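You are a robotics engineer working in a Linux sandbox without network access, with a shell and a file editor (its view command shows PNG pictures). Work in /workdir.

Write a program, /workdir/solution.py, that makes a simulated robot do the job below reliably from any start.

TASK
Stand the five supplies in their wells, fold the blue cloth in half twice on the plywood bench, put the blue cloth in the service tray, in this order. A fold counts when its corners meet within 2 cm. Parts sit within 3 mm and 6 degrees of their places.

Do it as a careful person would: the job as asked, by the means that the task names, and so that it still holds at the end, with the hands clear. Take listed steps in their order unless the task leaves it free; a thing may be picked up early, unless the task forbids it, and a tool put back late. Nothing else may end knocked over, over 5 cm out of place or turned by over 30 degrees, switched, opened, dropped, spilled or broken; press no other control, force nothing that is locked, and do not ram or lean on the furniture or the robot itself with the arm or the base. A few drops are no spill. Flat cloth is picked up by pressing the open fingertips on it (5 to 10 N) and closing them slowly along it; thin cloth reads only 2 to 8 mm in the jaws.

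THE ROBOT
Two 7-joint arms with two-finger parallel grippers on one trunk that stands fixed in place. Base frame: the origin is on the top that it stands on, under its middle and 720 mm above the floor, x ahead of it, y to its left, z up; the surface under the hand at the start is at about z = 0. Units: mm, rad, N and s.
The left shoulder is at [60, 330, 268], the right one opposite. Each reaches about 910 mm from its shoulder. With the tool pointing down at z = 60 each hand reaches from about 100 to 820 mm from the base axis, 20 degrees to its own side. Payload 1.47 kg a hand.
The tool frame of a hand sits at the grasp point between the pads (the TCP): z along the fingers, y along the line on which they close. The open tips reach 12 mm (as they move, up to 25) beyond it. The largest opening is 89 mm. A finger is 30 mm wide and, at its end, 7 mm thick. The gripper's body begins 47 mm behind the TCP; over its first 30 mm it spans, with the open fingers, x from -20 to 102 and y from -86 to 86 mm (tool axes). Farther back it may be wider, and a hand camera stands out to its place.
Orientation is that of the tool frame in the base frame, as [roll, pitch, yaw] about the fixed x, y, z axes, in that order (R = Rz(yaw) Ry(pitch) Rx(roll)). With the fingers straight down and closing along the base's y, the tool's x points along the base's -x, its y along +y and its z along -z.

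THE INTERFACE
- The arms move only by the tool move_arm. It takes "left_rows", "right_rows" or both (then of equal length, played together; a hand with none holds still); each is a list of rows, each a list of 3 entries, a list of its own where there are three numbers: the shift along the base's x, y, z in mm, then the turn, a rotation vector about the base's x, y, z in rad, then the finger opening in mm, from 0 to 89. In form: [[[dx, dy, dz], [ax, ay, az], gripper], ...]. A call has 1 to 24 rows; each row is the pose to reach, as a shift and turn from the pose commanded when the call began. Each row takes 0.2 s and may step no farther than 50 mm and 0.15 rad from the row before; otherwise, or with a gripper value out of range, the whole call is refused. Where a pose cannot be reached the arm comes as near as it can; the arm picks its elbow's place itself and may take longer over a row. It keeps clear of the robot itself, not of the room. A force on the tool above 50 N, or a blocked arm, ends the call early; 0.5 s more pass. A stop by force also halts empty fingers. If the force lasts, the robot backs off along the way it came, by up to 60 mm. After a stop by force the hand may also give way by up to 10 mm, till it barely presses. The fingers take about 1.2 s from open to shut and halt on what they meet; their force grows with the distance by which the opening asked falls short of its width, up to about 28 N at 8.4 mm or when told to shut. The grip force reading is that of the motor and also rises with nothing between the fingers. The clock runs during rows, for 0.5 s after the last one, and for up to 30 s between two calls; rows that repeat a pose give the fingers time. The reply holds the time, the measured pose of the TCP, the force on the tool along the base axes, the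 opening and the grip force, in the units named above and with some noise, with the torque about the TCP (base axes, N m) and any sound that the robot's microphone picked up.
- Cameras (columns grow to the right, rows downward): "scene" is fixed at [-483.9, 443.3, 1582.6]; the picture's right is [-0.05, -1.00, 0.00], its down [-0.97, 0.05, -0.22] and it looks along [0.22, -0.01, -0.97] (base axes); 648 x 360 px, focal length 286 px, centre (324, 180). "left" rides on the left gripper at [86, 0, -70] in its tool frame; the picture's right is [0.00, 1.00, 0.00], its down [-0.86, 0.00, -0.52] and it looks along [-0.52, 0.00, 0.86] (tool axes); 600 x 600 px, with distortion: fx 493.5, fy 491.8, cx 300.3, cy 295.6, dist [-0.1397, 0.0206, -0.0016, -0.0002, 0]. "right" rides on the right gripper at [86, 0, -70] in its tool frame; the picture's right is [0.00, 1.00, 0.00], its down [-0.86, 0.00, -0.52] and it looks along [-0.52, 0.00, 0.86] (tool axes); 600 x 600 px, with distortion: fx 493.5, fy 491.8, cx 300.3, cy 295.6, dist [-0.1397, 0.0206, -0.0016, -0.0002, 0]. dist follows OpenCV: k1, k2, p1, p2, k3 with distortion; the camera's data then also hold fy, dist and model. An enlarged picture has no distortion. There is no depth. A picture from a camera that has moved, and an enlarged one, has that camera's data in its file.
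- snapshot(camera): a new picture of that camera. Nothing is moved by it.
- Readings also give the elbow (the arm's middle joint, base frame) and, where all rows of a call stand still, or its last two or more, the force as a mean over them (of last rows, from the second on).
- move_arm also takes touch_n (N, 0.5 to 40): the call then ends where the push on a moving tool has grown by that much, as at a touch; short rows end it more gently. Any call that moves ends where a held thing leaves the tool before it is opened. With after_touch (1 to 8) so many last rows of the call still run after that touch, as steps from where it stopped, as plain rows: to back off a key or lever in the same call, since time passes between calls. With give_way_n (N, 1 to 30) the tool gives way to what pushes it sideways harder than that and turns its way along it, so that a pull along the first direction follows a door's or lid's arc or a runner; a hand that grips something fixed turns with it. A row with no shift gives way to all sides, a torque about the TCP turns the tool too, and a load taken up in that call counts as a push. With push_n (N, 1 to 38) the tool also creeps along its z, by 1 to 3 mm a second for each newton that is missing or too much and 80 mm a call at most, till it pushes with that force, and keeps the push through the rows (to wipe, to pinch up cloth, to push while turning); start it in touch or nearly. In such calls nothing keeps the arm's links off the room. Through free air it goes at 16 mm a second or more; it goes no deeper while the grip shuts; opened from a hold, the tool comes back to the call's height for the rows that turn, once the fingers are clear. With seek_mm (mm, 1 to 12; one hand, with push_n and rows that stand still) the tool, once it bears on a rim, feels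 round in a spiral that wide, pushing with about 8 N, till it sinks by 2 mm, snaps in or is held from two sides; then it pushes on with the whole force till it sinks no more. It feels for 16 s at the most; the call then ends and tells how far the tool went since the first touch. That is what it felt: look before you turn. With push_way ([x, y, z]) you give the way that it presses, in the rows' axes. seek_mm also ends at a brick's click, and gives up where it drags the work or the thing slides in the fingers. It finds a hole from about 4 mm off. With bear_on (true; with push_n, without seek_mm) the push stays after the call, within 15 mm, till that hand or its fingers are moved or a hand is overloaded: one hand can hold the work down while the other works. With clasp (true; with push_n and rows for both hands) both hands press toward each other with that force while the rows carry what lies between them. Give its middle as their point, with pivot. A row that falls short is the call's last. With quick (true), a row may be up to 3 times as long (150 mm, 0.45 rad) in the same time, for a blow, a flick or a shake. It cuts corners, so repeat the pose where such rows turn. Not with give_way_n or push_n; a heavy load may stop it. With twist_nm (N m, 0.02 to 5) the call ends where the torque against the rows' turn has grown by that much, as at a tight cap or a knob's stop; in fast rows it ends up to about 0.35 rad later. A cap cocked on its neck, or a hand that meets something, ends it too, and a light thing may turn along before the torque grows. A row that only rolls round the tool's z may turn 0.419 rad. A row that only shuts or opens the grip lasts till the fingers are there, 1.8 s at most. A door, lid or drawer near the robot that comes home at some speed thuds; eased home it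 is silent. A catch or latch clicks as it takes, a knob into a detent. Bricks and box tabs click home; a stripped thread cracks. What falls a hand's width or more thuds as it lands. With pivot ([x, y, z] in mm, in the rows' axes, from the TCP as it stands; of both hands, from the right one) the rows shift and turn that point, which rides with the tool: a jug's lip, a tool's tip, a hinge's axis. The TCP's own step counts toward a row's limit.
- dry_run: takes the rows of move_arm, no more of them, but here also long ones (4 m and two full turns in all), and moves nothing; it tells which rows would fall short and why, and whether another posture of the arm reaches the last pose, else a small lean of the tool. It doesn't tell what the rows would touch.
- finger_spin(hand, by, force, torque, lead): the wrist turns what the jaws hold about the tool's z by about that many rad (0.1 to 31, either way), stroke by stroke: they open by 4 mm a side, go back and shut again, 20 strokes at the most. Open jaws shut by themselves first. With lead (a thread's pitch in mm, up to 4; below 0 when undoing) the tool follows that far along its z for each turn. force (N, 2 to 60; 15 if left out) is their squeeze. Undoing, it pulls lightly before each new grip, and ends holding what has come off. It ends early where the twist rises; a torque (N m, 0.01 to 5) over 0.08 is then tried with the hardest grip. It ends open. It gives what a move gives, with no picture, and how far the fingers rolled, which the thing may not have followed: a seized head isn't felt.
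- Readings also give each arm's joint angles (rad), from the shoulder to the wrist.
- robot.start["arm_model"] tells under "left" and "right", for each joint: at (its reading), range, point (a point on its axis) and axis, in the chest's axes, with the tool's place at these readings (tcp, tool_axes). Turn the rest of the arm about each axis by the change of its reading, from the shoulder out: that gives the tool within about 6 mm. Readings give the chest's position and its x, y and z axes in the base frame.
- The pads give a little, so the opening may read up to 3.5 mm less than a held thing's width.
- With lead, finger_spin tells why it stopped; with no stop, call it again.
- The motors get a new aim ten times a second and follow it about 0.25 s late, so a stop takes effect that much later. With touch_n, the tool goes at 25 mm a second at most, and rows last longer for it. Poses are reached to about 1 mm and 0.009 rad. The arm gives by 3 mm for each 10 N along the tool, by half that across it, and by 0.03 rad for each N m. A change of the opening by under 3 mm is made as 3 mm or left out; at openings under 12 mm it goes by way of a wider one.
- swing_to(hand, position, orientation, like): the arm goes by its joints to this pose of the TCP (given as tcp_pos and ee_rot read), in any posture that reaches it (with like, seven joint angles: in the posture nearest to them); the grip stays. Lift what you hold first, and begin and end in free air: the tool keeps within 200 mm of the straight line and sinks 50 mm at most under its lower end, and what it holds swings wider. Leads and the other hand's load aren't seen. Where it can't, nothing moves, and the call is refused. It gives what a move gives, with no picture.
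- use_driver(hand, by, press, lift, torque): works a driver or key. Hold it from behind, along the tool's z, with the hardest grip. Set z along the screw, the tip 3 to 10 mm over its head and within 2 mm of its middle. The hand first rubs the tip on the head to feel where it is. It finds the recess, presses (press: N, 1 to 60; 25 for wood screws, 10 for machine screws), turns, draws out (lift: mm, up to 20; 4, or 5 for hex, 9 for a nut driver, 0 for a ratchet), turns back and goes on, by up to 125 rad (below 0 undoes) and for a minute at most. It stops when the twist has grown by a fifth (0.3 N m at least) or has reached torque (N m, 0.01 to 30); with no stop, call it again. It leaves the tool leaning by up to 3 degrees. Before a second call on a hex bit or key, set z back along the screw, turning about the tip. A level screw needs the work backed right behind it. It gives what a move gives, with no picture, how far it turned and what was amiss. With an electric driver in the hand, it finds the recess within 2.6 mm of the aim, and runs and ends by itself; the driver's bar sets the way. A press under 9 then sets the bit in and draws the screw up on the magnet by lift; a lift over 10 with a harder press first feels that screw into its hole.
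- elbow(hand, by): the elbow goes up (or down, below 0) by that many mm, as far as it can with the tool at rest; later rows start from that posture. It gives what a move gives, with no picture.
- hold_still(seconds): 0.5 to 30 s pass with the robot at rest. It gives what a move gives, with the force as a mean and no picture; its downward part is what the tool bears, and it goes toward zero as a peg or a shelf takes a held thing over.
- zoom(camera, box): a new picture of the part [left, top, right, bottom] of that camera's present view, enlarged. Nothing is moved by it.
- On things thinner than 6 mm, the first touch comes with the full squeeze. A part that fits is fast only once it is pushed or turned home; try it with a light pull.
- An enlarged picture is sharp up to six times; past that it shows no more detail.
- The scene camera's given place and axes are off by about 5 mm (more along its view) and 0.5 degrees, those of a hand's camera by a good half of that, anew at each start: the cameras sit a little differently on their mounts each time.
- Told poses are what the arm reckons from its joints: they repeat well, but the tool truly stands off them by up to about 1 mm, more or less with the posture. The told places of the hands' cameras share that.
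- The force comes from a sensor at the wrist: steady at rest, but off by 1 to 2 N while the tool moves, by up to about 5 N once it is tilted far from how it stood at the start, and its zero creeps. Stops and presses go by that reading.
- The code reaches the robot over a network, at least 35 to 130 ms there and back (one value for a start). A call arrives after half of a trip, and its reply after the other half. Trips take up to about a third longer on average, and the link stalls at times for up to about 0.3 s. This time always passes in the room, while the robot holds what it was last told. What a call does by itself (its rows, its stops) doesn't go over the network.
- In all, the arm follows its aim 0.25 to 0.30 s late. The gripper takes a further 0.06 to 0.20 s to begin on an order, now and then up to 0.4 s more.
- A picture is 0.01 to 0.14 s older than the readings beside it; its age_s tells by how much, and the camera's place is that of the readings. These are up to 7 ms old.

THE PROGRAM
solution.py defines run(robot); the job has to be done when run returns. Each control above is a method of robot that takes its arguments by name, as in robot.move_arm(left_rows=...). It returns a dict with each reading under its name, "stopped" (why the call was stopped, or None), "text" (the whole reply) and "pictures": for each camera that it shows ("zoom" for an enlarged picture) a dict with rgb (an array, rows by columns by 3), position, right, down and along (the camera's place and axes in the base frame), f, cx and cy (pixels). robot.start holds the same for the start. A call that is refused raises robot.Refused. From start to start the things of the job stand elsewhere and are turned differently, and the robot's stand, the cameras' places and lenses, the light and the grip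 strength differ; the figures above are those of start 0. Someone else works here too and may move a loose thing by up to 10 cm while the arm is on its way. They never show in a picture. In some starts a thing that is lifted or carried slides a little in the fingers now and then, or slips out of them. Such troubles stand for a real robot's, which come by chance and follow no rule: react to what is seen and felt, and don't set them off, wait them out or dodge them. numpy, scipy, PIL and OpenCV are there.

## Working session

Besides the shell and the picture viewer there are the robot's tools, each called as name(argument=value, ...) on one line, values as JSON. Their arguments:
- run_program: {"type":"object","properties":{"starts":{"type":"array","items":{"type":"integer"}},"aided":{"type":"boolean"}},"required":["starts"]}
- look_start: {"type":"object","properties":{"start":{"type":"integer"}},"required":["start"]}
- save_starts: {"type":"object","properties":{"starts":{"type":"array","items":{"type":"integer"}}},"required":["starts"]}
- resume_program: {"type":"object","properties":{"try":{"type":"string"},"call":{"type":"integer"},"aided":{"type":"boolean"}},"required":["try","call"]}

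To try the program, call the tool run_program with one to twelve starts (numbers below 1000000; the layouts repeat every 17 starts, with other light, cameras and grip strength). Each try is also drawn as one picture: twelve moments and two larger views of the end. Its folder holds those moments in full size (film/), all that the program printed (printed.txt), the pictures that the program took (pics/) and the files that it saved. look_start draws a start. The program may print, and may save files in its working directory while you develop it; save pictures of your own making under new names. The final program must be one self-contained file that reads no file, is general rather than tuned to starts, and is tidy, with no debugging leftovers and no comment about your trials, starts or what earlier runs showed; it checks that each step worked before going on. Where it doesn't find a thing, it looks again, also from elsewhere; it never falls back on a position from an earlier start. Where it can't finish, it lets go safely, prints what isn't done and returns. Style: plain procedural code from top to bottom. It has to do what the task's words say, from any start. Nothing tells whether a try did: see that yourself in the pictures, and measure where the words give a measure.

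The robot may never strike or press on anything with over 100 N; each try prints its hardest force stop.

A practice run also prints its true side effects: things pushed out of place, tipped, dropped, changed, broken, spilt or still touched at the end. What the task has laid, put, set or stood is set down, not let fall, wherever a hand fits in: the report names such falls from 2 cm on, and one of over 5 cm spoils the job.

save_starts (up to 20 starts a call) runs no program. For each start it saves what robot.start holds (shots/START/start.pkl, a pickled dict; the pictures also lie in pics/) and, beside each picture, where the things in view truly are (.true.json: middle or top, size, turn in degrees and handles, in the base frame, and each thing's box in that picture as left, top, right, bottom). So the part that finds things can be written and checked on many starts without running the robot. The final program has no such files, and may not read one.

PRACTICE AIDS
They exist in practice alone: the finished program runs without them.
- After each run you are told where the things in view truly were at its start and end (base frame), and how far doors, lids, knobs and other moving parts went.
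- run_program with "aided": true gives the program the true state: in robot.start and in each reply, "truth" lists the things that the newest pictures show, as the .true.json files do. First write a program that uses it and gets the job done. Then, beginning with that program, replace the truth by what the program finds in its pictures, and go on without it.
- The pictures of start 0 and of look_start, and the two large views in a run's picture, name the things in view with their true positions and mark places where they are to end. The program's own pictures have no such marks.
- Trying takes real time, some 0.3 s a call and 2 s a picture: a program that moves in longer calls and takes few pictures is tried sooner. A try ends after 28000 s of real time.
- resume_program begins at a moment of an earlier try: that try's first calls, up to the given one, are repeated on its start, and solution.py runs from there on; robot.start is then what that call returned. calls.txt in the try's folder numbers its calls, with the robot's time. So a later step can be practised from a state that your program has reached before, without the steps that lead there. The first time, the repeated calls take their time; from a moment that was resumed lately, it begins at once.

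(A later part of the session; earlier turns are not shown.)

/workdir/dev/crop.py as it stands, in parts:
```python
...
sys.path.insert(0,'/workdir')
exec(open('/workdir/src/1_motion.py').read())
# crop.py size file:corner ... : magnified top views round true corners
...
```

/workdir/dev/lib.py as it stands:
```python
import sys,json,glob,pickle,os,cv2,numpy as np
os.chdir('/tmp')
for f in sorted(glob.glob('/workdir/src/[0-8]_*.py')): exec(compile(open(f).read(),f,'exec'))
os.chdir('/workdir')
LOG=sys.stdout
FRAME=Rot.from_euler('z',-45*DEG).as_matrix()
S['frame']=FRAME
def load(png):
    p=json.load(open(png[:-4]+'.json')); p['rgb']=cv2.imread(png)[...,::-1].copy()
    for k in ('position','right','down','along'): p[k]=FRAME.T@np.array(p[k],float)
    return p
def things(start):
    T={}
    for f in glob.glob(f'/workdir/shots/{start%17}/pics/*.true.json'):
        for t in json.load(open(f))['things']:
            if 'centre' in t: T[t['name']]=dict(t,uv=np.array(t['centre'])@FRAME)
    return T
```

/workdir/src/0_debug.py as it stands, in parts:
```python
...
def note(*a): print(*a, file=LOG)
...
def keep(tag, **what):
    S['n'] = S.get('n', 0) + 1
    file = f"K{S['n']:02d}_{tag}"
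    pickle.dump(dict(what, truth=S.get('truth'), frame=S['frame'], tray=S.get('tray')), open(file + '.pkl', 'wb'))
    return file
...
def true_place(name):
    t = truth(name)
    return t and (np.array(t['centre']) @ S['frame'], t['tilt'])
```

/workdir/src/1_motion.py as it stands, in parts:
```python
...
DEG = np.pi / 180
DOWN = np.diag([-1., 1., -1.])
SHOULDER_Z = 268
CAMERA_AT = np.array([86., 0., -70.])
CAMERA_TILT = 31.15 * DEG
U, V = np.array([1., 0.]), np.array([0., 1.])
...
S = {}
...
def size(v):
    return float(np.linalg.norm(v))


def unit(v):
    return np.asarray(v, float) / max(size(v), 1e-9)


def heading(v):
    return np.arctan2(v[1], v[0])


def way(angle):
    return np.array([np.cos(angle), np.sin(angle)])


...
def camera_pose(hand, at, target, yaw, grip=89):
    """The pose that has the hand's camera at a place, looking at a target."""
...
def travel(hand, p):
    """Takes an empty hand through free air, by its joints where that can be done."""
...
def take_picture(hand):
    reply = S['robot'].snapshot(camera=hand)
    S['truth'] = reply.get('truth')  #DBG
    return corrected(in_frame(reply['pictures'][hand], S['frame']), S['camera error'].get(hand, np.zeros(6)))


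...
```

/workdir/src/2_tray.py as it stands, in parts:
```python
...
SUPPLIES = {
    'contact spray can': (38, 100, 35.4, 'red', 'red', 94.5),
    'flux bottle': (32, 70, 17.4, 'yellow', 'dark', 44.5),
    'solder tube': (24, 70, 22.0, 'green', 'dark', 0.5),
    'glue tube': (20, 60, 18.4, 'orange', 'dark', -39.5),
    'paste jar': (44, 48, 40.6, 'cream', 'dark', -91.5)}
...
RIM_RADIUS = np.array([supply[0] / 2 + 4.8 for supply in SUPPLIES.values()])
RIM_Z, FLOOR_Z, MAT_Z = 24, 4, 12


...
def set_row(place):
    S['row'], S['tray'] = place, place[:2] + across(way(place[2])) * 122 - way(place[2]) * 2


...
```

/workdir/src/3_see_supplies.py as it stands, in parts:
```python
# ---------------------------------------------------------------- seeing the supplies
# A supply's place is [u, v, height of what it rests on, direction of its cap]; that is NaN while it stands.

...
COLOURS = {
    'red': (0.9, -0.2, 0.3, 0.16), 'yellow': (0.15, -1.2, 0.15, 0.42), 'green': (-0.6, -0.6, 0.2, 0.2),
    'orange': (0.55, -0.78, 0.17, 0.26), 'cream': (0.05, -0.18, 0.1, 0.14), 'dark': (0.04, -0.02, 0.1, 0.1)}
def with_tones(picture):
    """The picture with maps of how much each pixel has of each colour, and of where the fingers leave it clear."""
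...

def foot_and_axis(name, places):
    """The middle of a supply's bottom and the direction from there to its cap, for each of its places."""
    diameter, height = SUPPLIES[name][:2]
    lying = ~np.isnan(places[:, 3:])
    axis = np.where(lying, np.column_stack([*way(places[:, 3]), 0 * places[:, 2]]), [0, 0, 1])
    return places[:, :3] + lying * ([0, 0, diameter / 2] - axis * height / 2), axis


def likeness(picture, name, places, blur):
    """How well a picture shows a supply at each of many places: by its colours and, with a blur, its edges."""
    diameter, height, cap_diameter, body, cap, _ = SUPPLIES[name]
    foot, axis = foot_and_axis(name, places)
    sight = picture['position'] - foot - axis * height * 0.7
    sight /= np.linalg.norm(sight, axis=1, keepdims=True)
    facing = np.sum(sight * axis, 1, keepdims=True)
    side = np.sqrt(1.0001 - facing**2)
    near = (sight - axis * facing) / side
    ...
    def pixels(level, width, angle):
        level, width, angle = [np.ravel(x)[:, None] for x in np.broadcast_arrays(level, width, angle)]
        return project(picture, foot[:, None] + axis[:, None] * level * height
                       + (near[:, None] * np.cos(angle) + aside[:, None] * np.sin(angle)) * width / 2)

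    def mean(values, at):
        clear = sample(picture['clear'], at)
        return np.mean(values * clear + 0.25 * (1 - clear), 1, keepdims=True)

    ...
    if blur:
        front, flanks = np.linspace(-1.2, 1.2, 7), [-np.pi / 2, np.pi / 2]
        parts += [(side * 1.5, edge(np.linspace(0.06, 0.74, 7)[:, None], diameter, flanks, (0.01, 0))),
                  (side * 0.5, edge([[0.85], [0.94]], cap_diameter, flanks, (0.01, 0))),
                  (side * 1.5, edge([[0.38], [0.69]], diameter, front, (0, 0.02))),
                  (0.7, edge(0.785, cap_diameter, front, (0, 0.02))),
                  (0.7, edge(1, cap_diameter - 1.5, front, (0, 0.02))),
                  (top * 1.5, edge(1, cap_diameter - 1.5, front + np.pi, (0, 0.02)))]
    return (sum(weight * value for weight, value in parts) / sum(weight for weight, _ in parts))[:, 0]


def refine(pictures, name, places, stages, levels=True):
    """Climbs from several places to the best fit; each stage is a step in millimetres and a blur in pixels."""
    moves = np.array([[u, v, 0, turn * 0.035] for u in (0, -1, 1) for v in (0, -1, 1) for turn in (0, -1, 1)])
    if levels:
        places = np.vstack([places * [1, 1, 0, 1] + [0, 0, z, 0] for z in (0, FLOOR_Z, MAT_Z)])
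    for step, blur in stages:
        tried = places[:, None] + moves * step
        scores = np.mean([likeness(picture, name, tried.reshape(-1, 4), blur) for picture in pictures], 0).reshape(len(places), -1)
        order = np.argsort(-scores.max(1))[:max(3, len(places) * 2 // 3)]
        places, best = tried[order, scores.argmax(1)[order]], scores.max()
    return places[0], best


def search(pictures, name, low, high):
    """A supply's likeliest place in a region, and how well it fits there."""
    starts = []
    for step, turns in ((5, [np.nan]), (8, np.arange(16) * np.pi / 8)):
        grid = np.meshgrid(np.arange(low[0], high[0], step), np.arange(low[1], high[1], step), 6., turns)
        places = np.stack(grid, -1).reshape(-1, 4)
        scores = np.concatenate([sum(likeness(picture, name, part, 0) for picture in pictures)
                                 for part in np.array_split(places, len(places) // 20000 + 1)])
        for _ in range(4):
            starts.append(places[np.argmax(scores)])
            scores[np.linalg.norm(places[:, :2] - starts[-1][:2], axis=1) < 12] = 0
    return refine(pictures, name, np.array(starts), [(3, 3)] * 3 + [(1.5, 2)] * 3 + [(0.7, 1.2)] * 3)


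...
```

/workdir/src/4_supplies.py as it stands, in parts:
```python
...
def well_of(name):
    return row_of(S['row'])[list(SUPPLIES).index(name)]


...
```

```bash
cd /workdir && cut -c1-200 runs/031_start1/log.txt
```

```text
   4.0 swing r [ 719.9 -230.4  330.4] l[0. 0.] y180 F[0.1 0.3 0.2] w88.8 q[-0.8, -0.1, -0.0, 1.9, -0.0, 1.4, -0.1]
   8.0 swing l [275.4  89.3 199.5] l[-0.  0.] y180 F[0.  0.  0.3] w88.8 q[1.0, 0.1, 0.1, 2.0, -0.0, 1.0, 0.4]
   9.4  l [276.1  90.9 200.9] l[0. 0.] y180 F[ 0.1 -0.1  0.2] w50.0 q[1.0, 0.1, 0.1, 2.0, -0.0, 1.0, 0.4]
  10.4 elbow l [276.1  90.9 200.9] l[0. 0.] y180 F[-0.1 -0.1  0.2] w50.0 q[1.0, 0.1, 0.1, 2.0, -0.0, 1.0, 0.4]
    >> left hand out of reach, approached as far as the arm can: row 1
(720, -230, 330) 180 232 [' 35.0 ', ' 42.0 ', ' 46.0 ', ' 50.0 ', ' 60.0 ']
(720, -230, 330) 180 276 [' 50.0 ', ' 61.0 ', ' 62.0 ', ' 65.0 ', ' 81.0 ']
(720, -230, 330) 180 316 [' 41.0 ', ' 51.0 ', ' 53.0 ', ' 54.0 ', ' 70.0 ']
  13.7 swing l [276.2  89.5 199.7] l[-0.  0.] y215 F[-0.1 -0.2  0.1] w50.0 q[1.1, 0.1, 0.1, 2.0, -0.0, 1.0, 1.0]
  14.7 elbow l [276.3  89.6 199.6] l[-0.  0.] y215 F[-0.1 -0.1  0.2] w50.0 q[1.1, 0.1, 0.1, 2.0, -0.0, 1.0, 1.0]
    >> left hand out of reach, approached as far as the arm can: row 1
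(720, -230, 330) 215 232 [' 38.0 ', ' 49.0 ', ' 51.0 ', ' 54.0 ', ' 70.0 ']
(720, -230, 330) 215 276 [' 49.0 ', ' 51.0 ', ' 54.0 ', ' 56.0 ', ' 58.0 ']
(720, -230, 330) 215 316 [' 41.0 ', ' 41.0 ', ' 46.0 ', ' 54.0 ', ' 57.0 ']
  18.2 swing r [ 950.3 -250.   230.5] l[25. -2.] y180 F[ 0.2 -0.8  1.3] w88.8 q[-0.8, 0.4, -0.1, 1.6, 0.0, 0.7, -0.1]
  19.8 swing l [275.8  89.7 199.9] l[-0.  0.] y180 F[-0.1 -0.3  0.3] w50.0 q[1.0, 0.1, 0.1, 2.0, -0.0, 1.0, 0.4]
  20.8 elbow l [276.   89.9 199.8] l[-0.  0.] y180 F[-0.1 -0.1  0.3] w50.0 q[1.0, 0.1, 0.1, 2.0, -0.0, 1.0, 0.4]
    >> left hand out of reach, approached as far as the arm can: row 1
(950, -250, 230) 180 232 [' 35.0 ', ' 49.0 ', ' 46.0 ', ' 51.0 ', ' 66.0 ']
(950, -250, 230) 180 276 [' 50.0 ', ' 61.0 ', ' 62.0 ', ' 62.0 ', ' 81.0 ']
(950, -250, 230) 180 316 [' 46.0 ', ' 49.0 ', ' 60.0 ', ' 64.0 ', ' 66.0 ']
  24.2 swing l [275.8  89.6 199.6] l[-0.  0.] y215 F[-0.1 -0.1  0.5] w50.0 q[1.1, 0.1, 0.1, 2.0, -0.0, 1.0, 1.0]
  25.1 elbow l [275.8  89.6 199.6] l[-0.  0.] y215 F[-0.3 -0.3  0.4] w50.0 q[1.1, 0.1, 0.1, 2.0, -0.0, 1.0, 1.0]
    >> left hand out of reach, approached as far as the arm can: row 1
(950, -250, 230) 215 232 [' 39.0 ', ' 51.0 ', ' 50.0 ', ' 49.0 ', ' 70.0 ']
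(950, -250, 230) 215 276 [' 46.0 ', ' 49.0 ', ' 57.0 ', ' 58.0 ', ' 58.0 ']
(950, -250, 230) 215 316 [' 46.0 ', ' 47.0 ', ' 47.0 ', ' 54.0 ', ' 54.0 ']
  28.4 swing r [1012.4 -246.6  215.3] l[37. -3.] y180 F[-1.1 -1.6  1.9] w88.8 q[-0.8, 0.6, -0.1, 1.6, 0.1, 0.3, -0.1]
    >> stopped (right hand): the force on the tool passed its limit at 50 N (the readings are from after the stop); the commanded pose is now the measured one
  30.0 swing l [276.5  90.  200.3] l[0. 0.] y180 F[0.1 0.  0.4] w50.0 q[1.1, 0.1, 0.0, 2.0, -0.0, 1.0, 0.4]
  30.9 elbow l [276.7  90.  200. ] l[0. 0.] y180 F[-0.3 -0.   0.1] w50.0 q[1.1, 0.1, 0.0, 2.0, -0.0, 1.0, 0.4]
    >> left hand out of reach, approached as far as the arm can: row 1
(1080, -230, 200) 180 232 [' 35.0 ', ' 47.0 ', ' 45.0 ', ' 51.0 ', ' 65.0 ']
(1080, -230, 200) 180 276 [' 49.0 ', ' 61.0 ', ' 62.0 ', ' 58.0 ', ' 81.0 ']
(1080, -230, 200) 180 316 [' 49.0 ', ' 51.0 ', ' 61.0 ', ' 64.0 ', ' 68.0 ']
  34.3 swing l [276.5  89.9 199.9] l[-0.  0.] y215 F[ 0.1 -0.1  0.4] w50.0 q[1.1, 0.1, 0.0, 2.0, -0.0, 1.0, 1.0]
  35.3 elbow l [276.5  89.9 200. ] l[-0.  0.] y215 F[0.  0.  0.4] w50.0 q[1.1, 0.1, 0.0, 2.0, -0.0, 1.0, 1.0]
    >> left hand out of reach, approached as far as the arm can: row 1
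(1080, -230, 200) 215 232 [' 39.0 ', ' 51.0 ', ' 50.0 ', ' 47.0 ', ' 70.0 ']
(1080, -230, 200) 215 276 [' 46.0 ', ' 50.0 ', ' 57.0 ', ' 58.0 ', ' 60.0 ']
(1080, -230, 200) 215 316 [' 49.0 ', ' 49.0 ', ' 47.0 ', ' 54.0 ', ' 54.0 ']
  39.5 swing r [900.3  99.3 199.7] l[27. 13.] y180 F[-0.5 -0.8  1. ] w88.8 q[-0.2, 0.5, -0.2, 1.7, 0.2, 0.4, 0.3]
  41.0 swing l [275.8  89.9 199.7] l[-0.  0.] y180 F[-0.2 -0.4  0.2] w50.0 q[1.1, 0.1, 0.1, 2.0, -0.0, 1.0, 0.4]
  42.0 elbow l [275.8  89.7 199.7] l[-0.  0.] y180 F[-0.2 -0.4  0.2] w50.0 q[1.1, 0.1, 0.1, 2.0, -0.0, 1.0, 0.4]
    >> left hand out of reach, approached as far as the arm can: row 1
(900, 100, 200) 180 232 [' 45.0 ', ' 45.0 ', ' 55.0 ', ' 60.0 ', ' 62.0 ']
(900, 100, 200) 180 276 [' 46.0 ', ' 53.0 ', ' 54.0 ', ' 65.0 ', ' 69.0 ']
(900, 100, 200) 180 316 [' 39.0 ', ' 46.0 ', ' 47.0 ', ' 57.0 ', ' 62.0 ']
  45.4 swing l [276.4  89.9 199.9] l[ 0. -0.] y215 F[-0.1 -0.1  0.5] w50.0 q[1.1, 0.1, 0.1, 2.0, -0.0, 1.0, 1.0]
  46.4 elbow l [276.4  90.  199.6] l[-0.  0.] y215 F[-0.1  0.1  0.5] w50.0 q[1.1, 0.1, 0.1, 2.0, -0.0, 1.0, 1.0]
    >> left hand out of reach, approached as far as the arm can: row 1
(900, 100, 200) 215 232 [' 45.0 ', ' 45.0 ', ' 47.0 ', ' 53.0 ', ' 58.0 ']
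(900, 100, 200) 215 276 [' 47.0 ', ' 54.0 ', ' 54.0 ', ' 56.0 ', ' 61.0 ']
(900, 100, 200) 215 316 [' 41.0 ', ' 47.0 ', ' 47.0 ', ' 49.0 ', ' 50.0 ']
```

View /workdir/runs/031_start1/film.png

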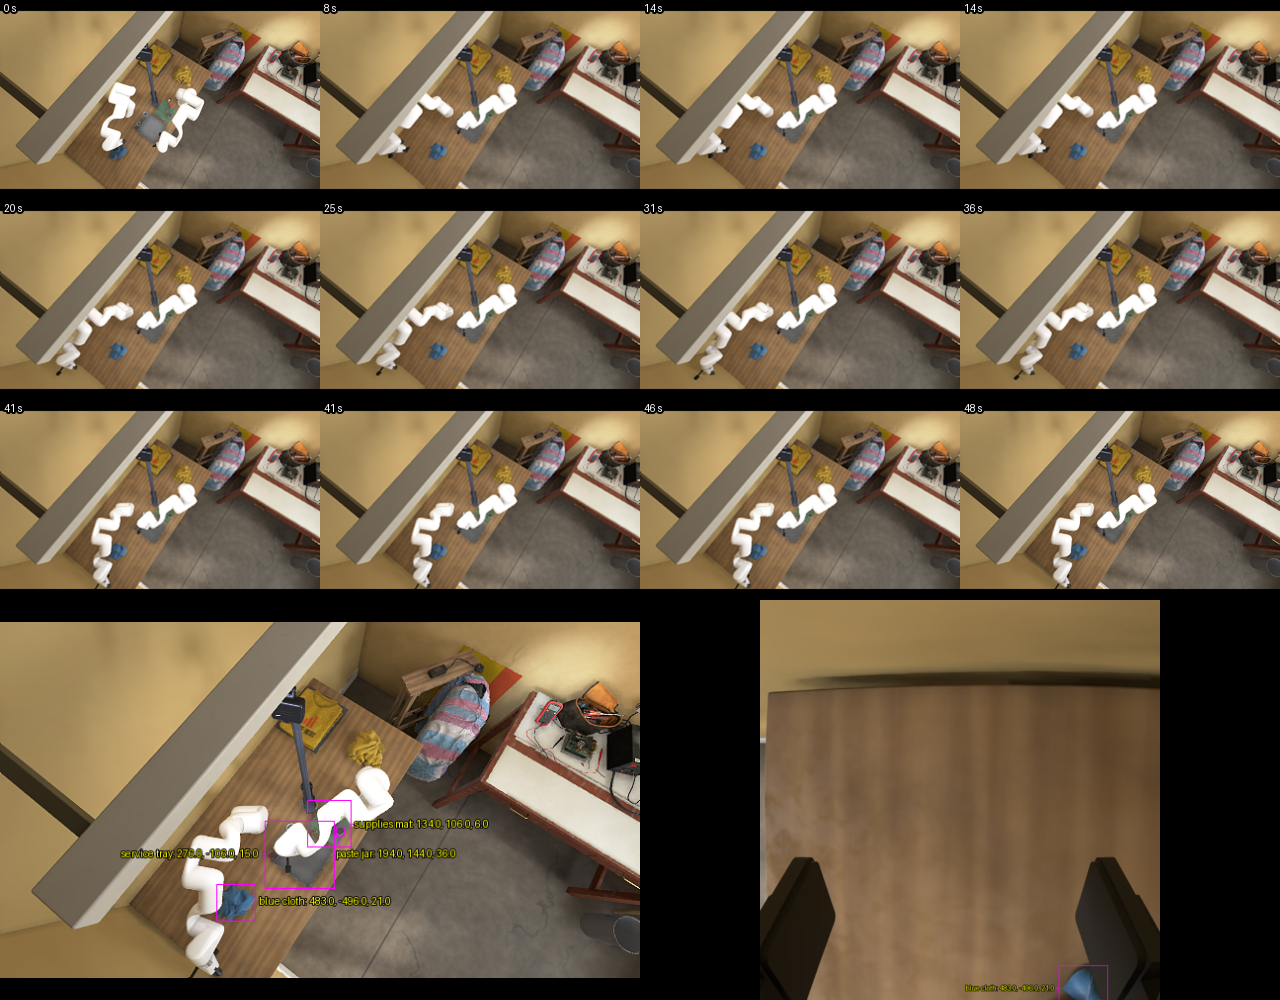

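```bash
cd /workdir && cat > dev/t_survey.py <<'E'
exec(open('/workdir/dev/lib.py').read())
import time
LOG=open('/dev/null','w')
def surveys(pat):
    for d in sorted(glob.glob(pat)):
        fs=sorted(glob.glob(d+'/K*_survey.pkl'),key=lambda f:int(os.path.basename(f)[1:].split('_')[0]))
        for i in range(0,len(fs)-2,3):
            ks=[pickle.load(open(f,'rb')) for f in fs[i:i+3]]
            T={t['name']:t for k in ks for t in k['truth'] or [] if 'tilt' in t}
            yield d,i//3,ks,T
if __name__=='__main__':
    bad=n=0; t0=time.time(); good=[]
    for d,i,ks,T in surveys(sys.argv[1]):
        if i>=int(sys.argv[2]): continue
        S['frame']=ks[0]['frame']; S['grey']=ks[0]['grey']; set_row(np.array([*(ks[0]['tray']+[2,-122]),0]))
        pictures=[with_tones(k['picture']) for k in ks]
        for name in SUPPLIES:
            if name not in T: continue
            c=np.array(T[name]['centre'])@S['frame']
            if size(c[:2]-well_of(name))<3 and T[name]['tilt']<3: continue
            place,score=search(pictures,name,(-220,-120),S['tray']+[250,270]); n+=1
            e=size(place[:2]-c[:2]); zz=c[2]-(SUPPLIES[name][0] if T[name]['tilt']>45 else SUPPLIES[name][1])/2
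            if e>3.5 or score<0.5: print(d[5:],i,name,place,round(score,2),c,T[name]['tilt'],'BAD' if e>3.5 else ''); bad+=e>3.5
            else: good.append(score)
    print(bad,n,time.time()-t0,np.percentile(good,[0,10,50,90])*100)
E
python3 dev/t_survey.py 'runs/030_start*' 8
```

```text
030_start1 0 glue tube [215.7  -9.3   0.    3.3] 0.48 [-112.5  127.9   10. ] 90 BAD
030_start1 3 glue tube [-108.8  128.     4.     3.1] 0.68 [-112.5  127.9   10. ] 90 BAD
030_start2 1 glue tube [262.3  -5.    4.    3.2] 0.49 [-65.5 236.4  10. ] 90 BAD
030_start2 4 flux bottle [342.5  20.8   0.    2.4] 0.38 [317.6 206.6  39. ] 0 BAD
030_start2 4 glue tube [260.   -7.8   0.    3.2] 0.48 [-65.5 236.4  10. ] 90 BAD
030_start4 0 paste jar [25.3 -7.7  4.   nan] 0.43 [ 69.8 195.   36. ] 0 BAD
030_start4 2 contact spray can [472.5  32.3  12.    nan] 0.32 [452.   70.2  54. ] 0 BAD
030_start4 3 contact spray can [452.7  72.   12.    nan] 0.35 [452.   70.2  54. ] 0 
030_start8 0 paste jar [28.  11.5 12.   nan] 0.46 [ 68.8 316.9  22. ] 90 BAD
030_start8 3 contact spray can [453.   96.8  12.    4.3] 0.37 [449.6  89.7  23. ] 90 BAD
030_start8 5 contact spray can [451.5  88.    0.    1.2] 0.4 [451.7  89.   23. ] 90 
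030_start8 5 solder tube [398.  108.9   0.    2.7] 0.45 [423.4 122.9  16. ] 90 BAD
030_start8 6 contact spray can [451.2  88.8   4.    1.2] 0.39 [451.7  89.   23. ] 90 
030_start8 6 solder tube [399.  107.8   4.    2.7] 0.46 [423.4 122.9  16. ] 90 BAD
030_start8 6 paste jar [28.5 -0.8  4.   nan] 0.48 [371.8 102.4  26. ] 90 BAD
12 111 82.80235314369202 [50.7 59.1 67.1 72. ]
```

```bash
cd /workdir && cat > /tmp/v.py <<'E'
exec(open('/workdir/dev/t_survey.py').read().split("if __name__")[0])
want=[('030_start1',0),('030_start2',4),('030_start4',2),('030_start8',0),('030_start8',6)]
rows=[]
for d,i,ks,T in surveys('runs/030_start*'):
    if (d[5:],i) in want: rows.append(np.hstack([cv2.resize(k['picture']['rgb'][...,::-1],(400,400),interpolation=cv2.INTER_AREA) for k in ks]))
cv2.imwrite('/tmp/m.png',np.vstack(rows))
E
python3 /tmp/v.py
```

```text
(no output)
```

View /tmp/m.png

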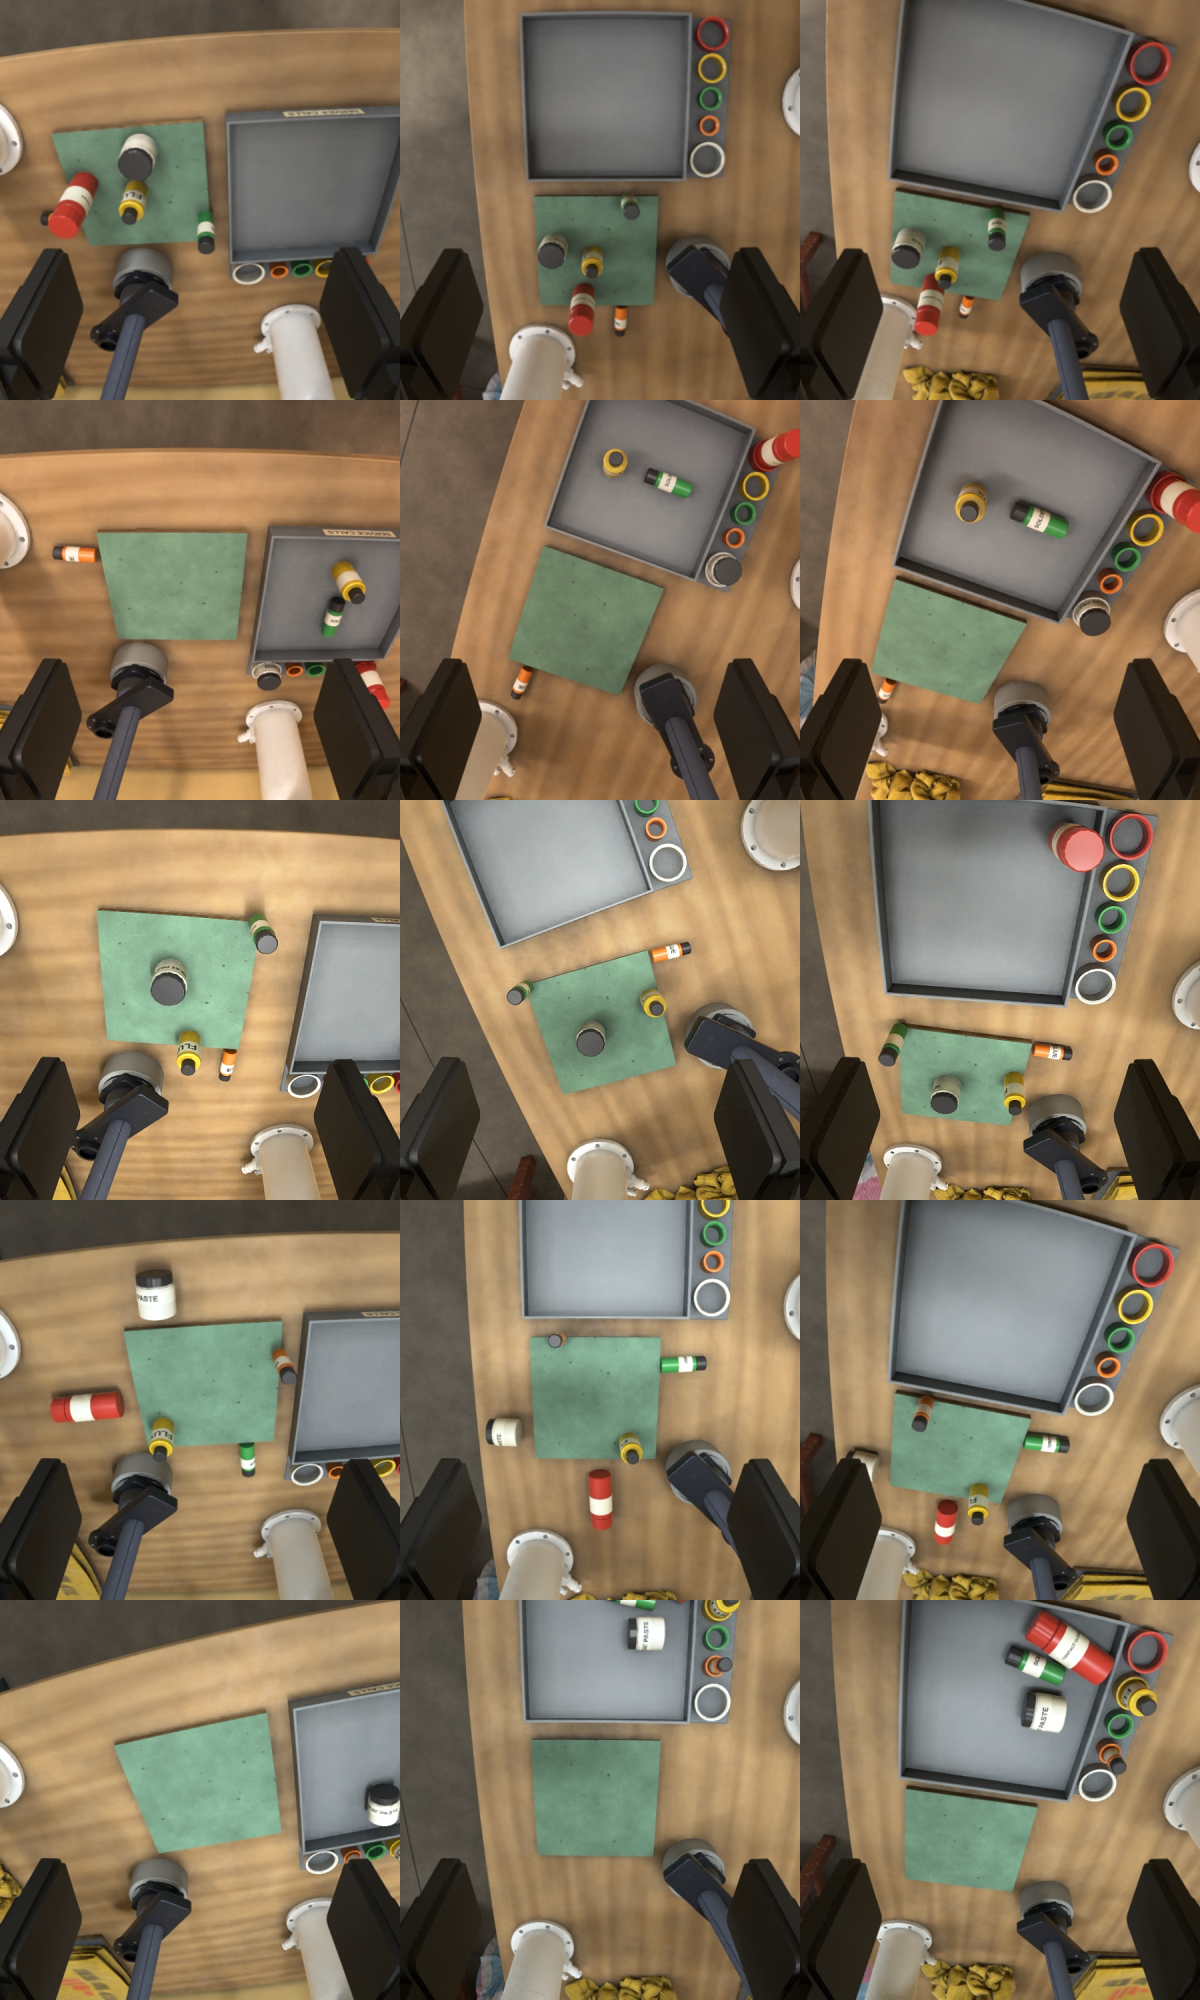

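```bash
cd /workdir && python3 - <<'E'
import re
p='src/3_see_supplies.py'; s=open(p).read()
s=s.replace('''def refine(pictures, name, places, stages, levels=True):''','''def agreement(pictures, name, places, blur):
    """The likeness in the two pictures that show each place best."""
    return np.sort([likeness(picture, name, places, blur) for picture in pictures], 0)[-2:].mean(0)


def refine(pictures, name, places, stages, levels=True):''')
s=s.replace('''np.mean([likeness(picture, name, tried.reshape(-1, 4), blur) for picture in pictures], 0).reshape''','''agreement(pictures, name, tried.reshape(-1, 4), blur).reshape''')
s=s.replace('''        scores = np.concatenate([sum(likeness(picture, name, part, 0) for picture in pictures)
                                 for part in np.array_split(places, len(places) // 20000 + 1)])
''','''        places = places[np.linalg.norm(places[:, :2], axis=1) > MAST_RADIUS]
        scores = np.concatenate([agreement(pictures, name, part, 0) for part in np.array_split(places, len(places) // 20000 + 1)])
        places = places[np.argsort(-scores)[:1500]]
        scores = agreement(pictures, name, places, 4)
''')
s=s.replace('''    return (sum(weight * value for weight, value in parts) / sum(weight for weight, _ in parts))[:, 0]''','''    missing = side * np.clip(1 - np.minimum(parts[0][1], parts[1][1]) / 0.3, 0, 1)
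    return (sum(weight * value for weight, value in parts) / sum(weight for weight, _ in parts) * (1 - 0.5 * missing))[:, 0]''')
open(p,'w').write(s)
p='src/1_motion.py'; s=open(p).read()
s=s.replace("SHOULDER_Z = 268\n","SHOULDER_Z = 268\nMAST_RADIUS = 55\n")
open(p,'w').write(s)
E
python3 dev/t_survey.py 'runs/030_start*' 8
```

```text
030_start1 0 glue tube [-108.8  127.2    4.     3.1] 0.68 [-112.5  127.9   10. ] 90 BAD
030_start1 1 contact spray can [278.2  51.   12.    4.7] 0.57 [276.7  47.3  44. ] 62 BAD
030_start4 2 contact spray can [452.7  69.3   0.    nan] 0.39 [452.   70.2  54. ] 0 
030_start4 3 contact spray can [451.5  68.5   0.    nan] 0.4 [452.   70.2  54. ] 0 
030_start8 3 contact spray can [449.8  88.7   4.    1.2] 0.45 [449.6  89.7  23. ] 90 
030_start8 5 contact spray can [451.3  88.    0.    1.2] 0.47 [451.7  89.   23. ] 90 
030_start8 6 contact spray can [451.3  88.8   4.    1.2] 0.46 [451.7  89.   23. ] 90 
2 111 100.63984251022339 [56.5 63.1 69.3 73.2]
```

```bash
cd /workdir && python3 - <<'E'
p='src/3_see_supplies.py'; s=open(p).read()
s=s.replace("# A supply's place is [u, v, height of what it rests on, direction of its cap]; that is NaN while it stands.",
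"# A supply's place is [u, v, z of its middle, tilt of its cap toward u, toward v].")
s=s.replace("'red': (0.9, -0.2, 0.3, 0.16)","'red': (0.85, -0.15, 0.35, 0.17)")
a=s.index("def foot_and_axis"); b=s.index("def likeness")
s=s[:a]+'''def standing(name, at, rest=FLOOR_Z):
    return np.array([at[0], at[1], rest + SUPPLIES[name][1] / 2, 0, 0])


def lying(name, at, direction, rest=FLOOR_Z):
    return np.array([at[0], at[1], rest + SUPPLIES[name][0] / 2, *(unit(direction) * np.pi / 2)])


def stands(place):
    return size(place[3:]) < np.pi / 4


def foot_and_axis(name, places):
    """The middle of a supply's bottom and the direction from there to its cap, for one place or many."""
    tilt = np.linalg.norm(places[..., 3:], axis=-1, keepdims=True)
    axis = np.concatenate([places[..., 3:] * np.sinc(tilt / np.pi), np.cos(tilt)], -1)
    return places[..., :3] - axis * SUPPLIES[name][1] / 2, axis


'''+s[b:]
a=s.index("def refine")
s=s[:a]+'''def refine(pictures, name, places, stages, free=False):
    """Climbs from several places to the best fit; each stage is a step in millimetres and a blur in pixels.

    The supply slides and turns on what it rests on; if free, it also rises and tilts."""
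    moves = np.stack(np.meshgrid(*[[0, -1, 1]] * (5 if free else 3)), -1).reshape(3**(5 if free else 3), -1)
    places = np.array(places)
    for step, blur in stages:
        if free:
            tried = places[:, None] + moves * step * [1, 1, 1, 0.035, 0.035]
        else:
            tilt = (places[:, 3:4] + 1j * places[:, 4:]) * np.exp(0.035j * step * moves[:, 2])
            tried = np.dstack([places[:, None, :3] + moves * [step, step, 0], tilt.real, tilt.imag])
        scores = agreement(pictures, name, tried.reshape(-1, 5), blur).reshape(len(places), -1)
        order = np.argsort(-scores.max(1))[:max(3, len(places) * 2 // 3)]
        places, best = tried[order, scores.argmax(1)[order]], scores.max()
    return places[0], best


def search(pictures, name):
    """A supply's likeliest place on the bench, and how well it fits there."""
    low, high, starts = (-220, -140), S['tray'] + [250, 270], []
    for step, shapes in ((5, [standing(name, (0, 0))]), (8, [lying(name, (0, 0), way(k * np.pi / 8)) for k in range(16)])):
        grid = np.stack(np.meshgrid(np.arange(low[0], high[0], step), np.arange(low[1], high[1], step), 2, 0, 0), -1).reshape(-1, 5)
        grid = grid[np.linalg.norm(grid, axis=1) > MAST_RADIUS]
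        scores = np.concatenate([agreement(pictures, name, grid + shape, 0) for shape in shapes])
        places = np.vstack([grid + shape for shape in shapes])[np.argsort(-scores)[:1500]]
        scores = agreement(pictures, name, places, 4)
        for _ in range(4):
            place = places[np.argmax(scores)]
            scores[np.linalg.norm(places[:, :2] - place[:2], axis=1) < 12] = 0
            in_tray = np.all(abs(place[:2] - S['tray']) < TRAY_HALF)
            starts += [place + [0, 0, rest - FLOOR_Z - 2, 0, 0] for rest in ([FLOOR_Z] if in_tray else [0, MAT_Z])]
    stages = [(3, 3)] * 3 + [(1.5, 2)] * 3 + [(0.7, 1.2)] * 3
    flat, score = refine(pictures, name, starts, stages)
    if score < 0.62:
        tilted, better = refine(pictures, name, [flat] + starts, [(4, 4)] * 3 + stages, True)
        if better > score + 0.08:
            return tilted, better
    return flat, score


def survey(names, turn):
    """Looks over the bench from four sides, a little differently each turn; gives the places of the named supplies."""
    tray, pictures = S['tray'], []
    for at, target in (((110, 430, 400), (90, 150)), ((230, 160, 500), (90, 160)),
                       ((*(tray + [90, 60]), 380), tray - [110, 0]), ((*(tray + [10, 250]), 380), tray)):
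        at = np.add(at, [*way(turn * 2.1) * 40 * min(turn, 1), 0])
        travel('left', camera_pose('left', at, [*target, 0], heading(target - at[:2])))
        pictures.append(with_tones(take_picture('left')))
        keep('survey', picture={k: v for k, v in pictures[-1].items() if k not in ('logs', 'tones', 'clear')}, grey=S['grey'])  #DBG
    places = {}
    for name in names:
        place, score = search(pictures, name)
        note('   found', name, place, round(score, 2), true_place(name))  #DBG
        if score > 0.5 - 0.02 * min(turn, 5):
            places[name] = place
    return places


def look_closely(name, place):
    """A supply's exact place from where the left hand is, or None if it isn't seen near that place."""
    picture = take_picture('left')
    keep('close', picture=picture, grey=S['grey'], name=name, place=place)  #DBG
    found, score = refine([with_tones(picture)], name, [place], [(2.5, 5)] * 2 + [(1.2, 3)] * 2 + [(0.4, 1.3)] * 3)
    note('   close', name, found, round(score, 2), true_place(name))  #DBG
    return found if score > 0.42 and size(found[:2] - place[:2]) < 7 else None
'''
open(p,'w').write(s)
p='src/2_tray.py'; s=open(p).read()
s=s.replace("RIM_Z, FLOOR_Z, MAT_Z = 24, 4, 12\n","RIM_Z, FLOOR_Z, WALL_Z, MAT_Z = 24, 4, 30, 12\nTRAY_HALF, COMPARTMENT_HALF = np.array([122, 156]), 117\n")
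open(p,'w').write(s)
p='dev/t_survey.py'; s=open(p).read()
s=s.replace("search(pictures,name,(-220,-120),S['tray']+[250,270])","search(pictures,name)").replace("e=size(place[:2]-c[:2])","e=size(place[:3]-c)").replace("e>3.5 or score<0.5","e>3.5 or score<0.55 or 3<T[name]['tilt']<87 or 0.01<size(place[3:])<1.57").replace("name,place,round(score,2)","name,place[:3],round(size(place[3:])/DEG),round(score,2)")
s=s.replace("for i in range(0,len(fs)-2,3):\n            ks=[pickle.load(open(f,'rb')) for f in fs[i:i+3]]","N=3 if '030' in d else 4\n        for i in range(0,len(fs)-2,N):\n            ks=[pickle.load(open(f,'rb')) for f in fs[i:i+N]]").replace("i//3","i//N")
open(p,'w').write(s)
E
python3 dev/t_survey.py 'runs/030_start*' 10
```

```text
030_start1 1 contact spray can [277.   48.5  43.3] 63 0.7 [276.7  47.3  44. ] 62 
030_start4 2 contact spray can [452.8  70.7  54. ] 0 0.43 [452.   70.2  54. ] 0 
030_start4 3 contact spray can [-220.9  210.8   30.9] 117 0.52 [452.   70.2  54. ] 0 BAD
030_start8 3 contact spray can [452.  95.  23.] 90 0.41 [449.6  89.7  23. ] 90 BAD
030_start8 4 contact spray can [451.3  95.7  23. ] 90 0.52 [449.6  89.7  23. ] 90 BAD
030_start8 5 contact spray can [451.3  89.   23. ] 90 0.46 [451.7  89.   23. ] 90 
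030_start8 6 contact spray can [451.3  89.   23. ] 90 0.46 [451.7  89.   23. ] 90 
030_start8 8 contact spray can [452.  89.  23.] 90 0.47 [453.1  89.   23. ] 90 
030_start8 8 paste jar [283.   -4.2  41.5] 29 0.71 [285.   -1.7  38. ] 18 BAD
030_start8 9 contact spray can [453.5  89.   23. ] 90 0.46 [453.8  89.7  23. ] 90 
030_start8 9 paste jar [284.9  -6.5  40.1] 25 0.71 [285.   -1.7  38. ] 18 BAD
5 121 139.25521731376648 [55.5 61.8 69.2 73. ]
```

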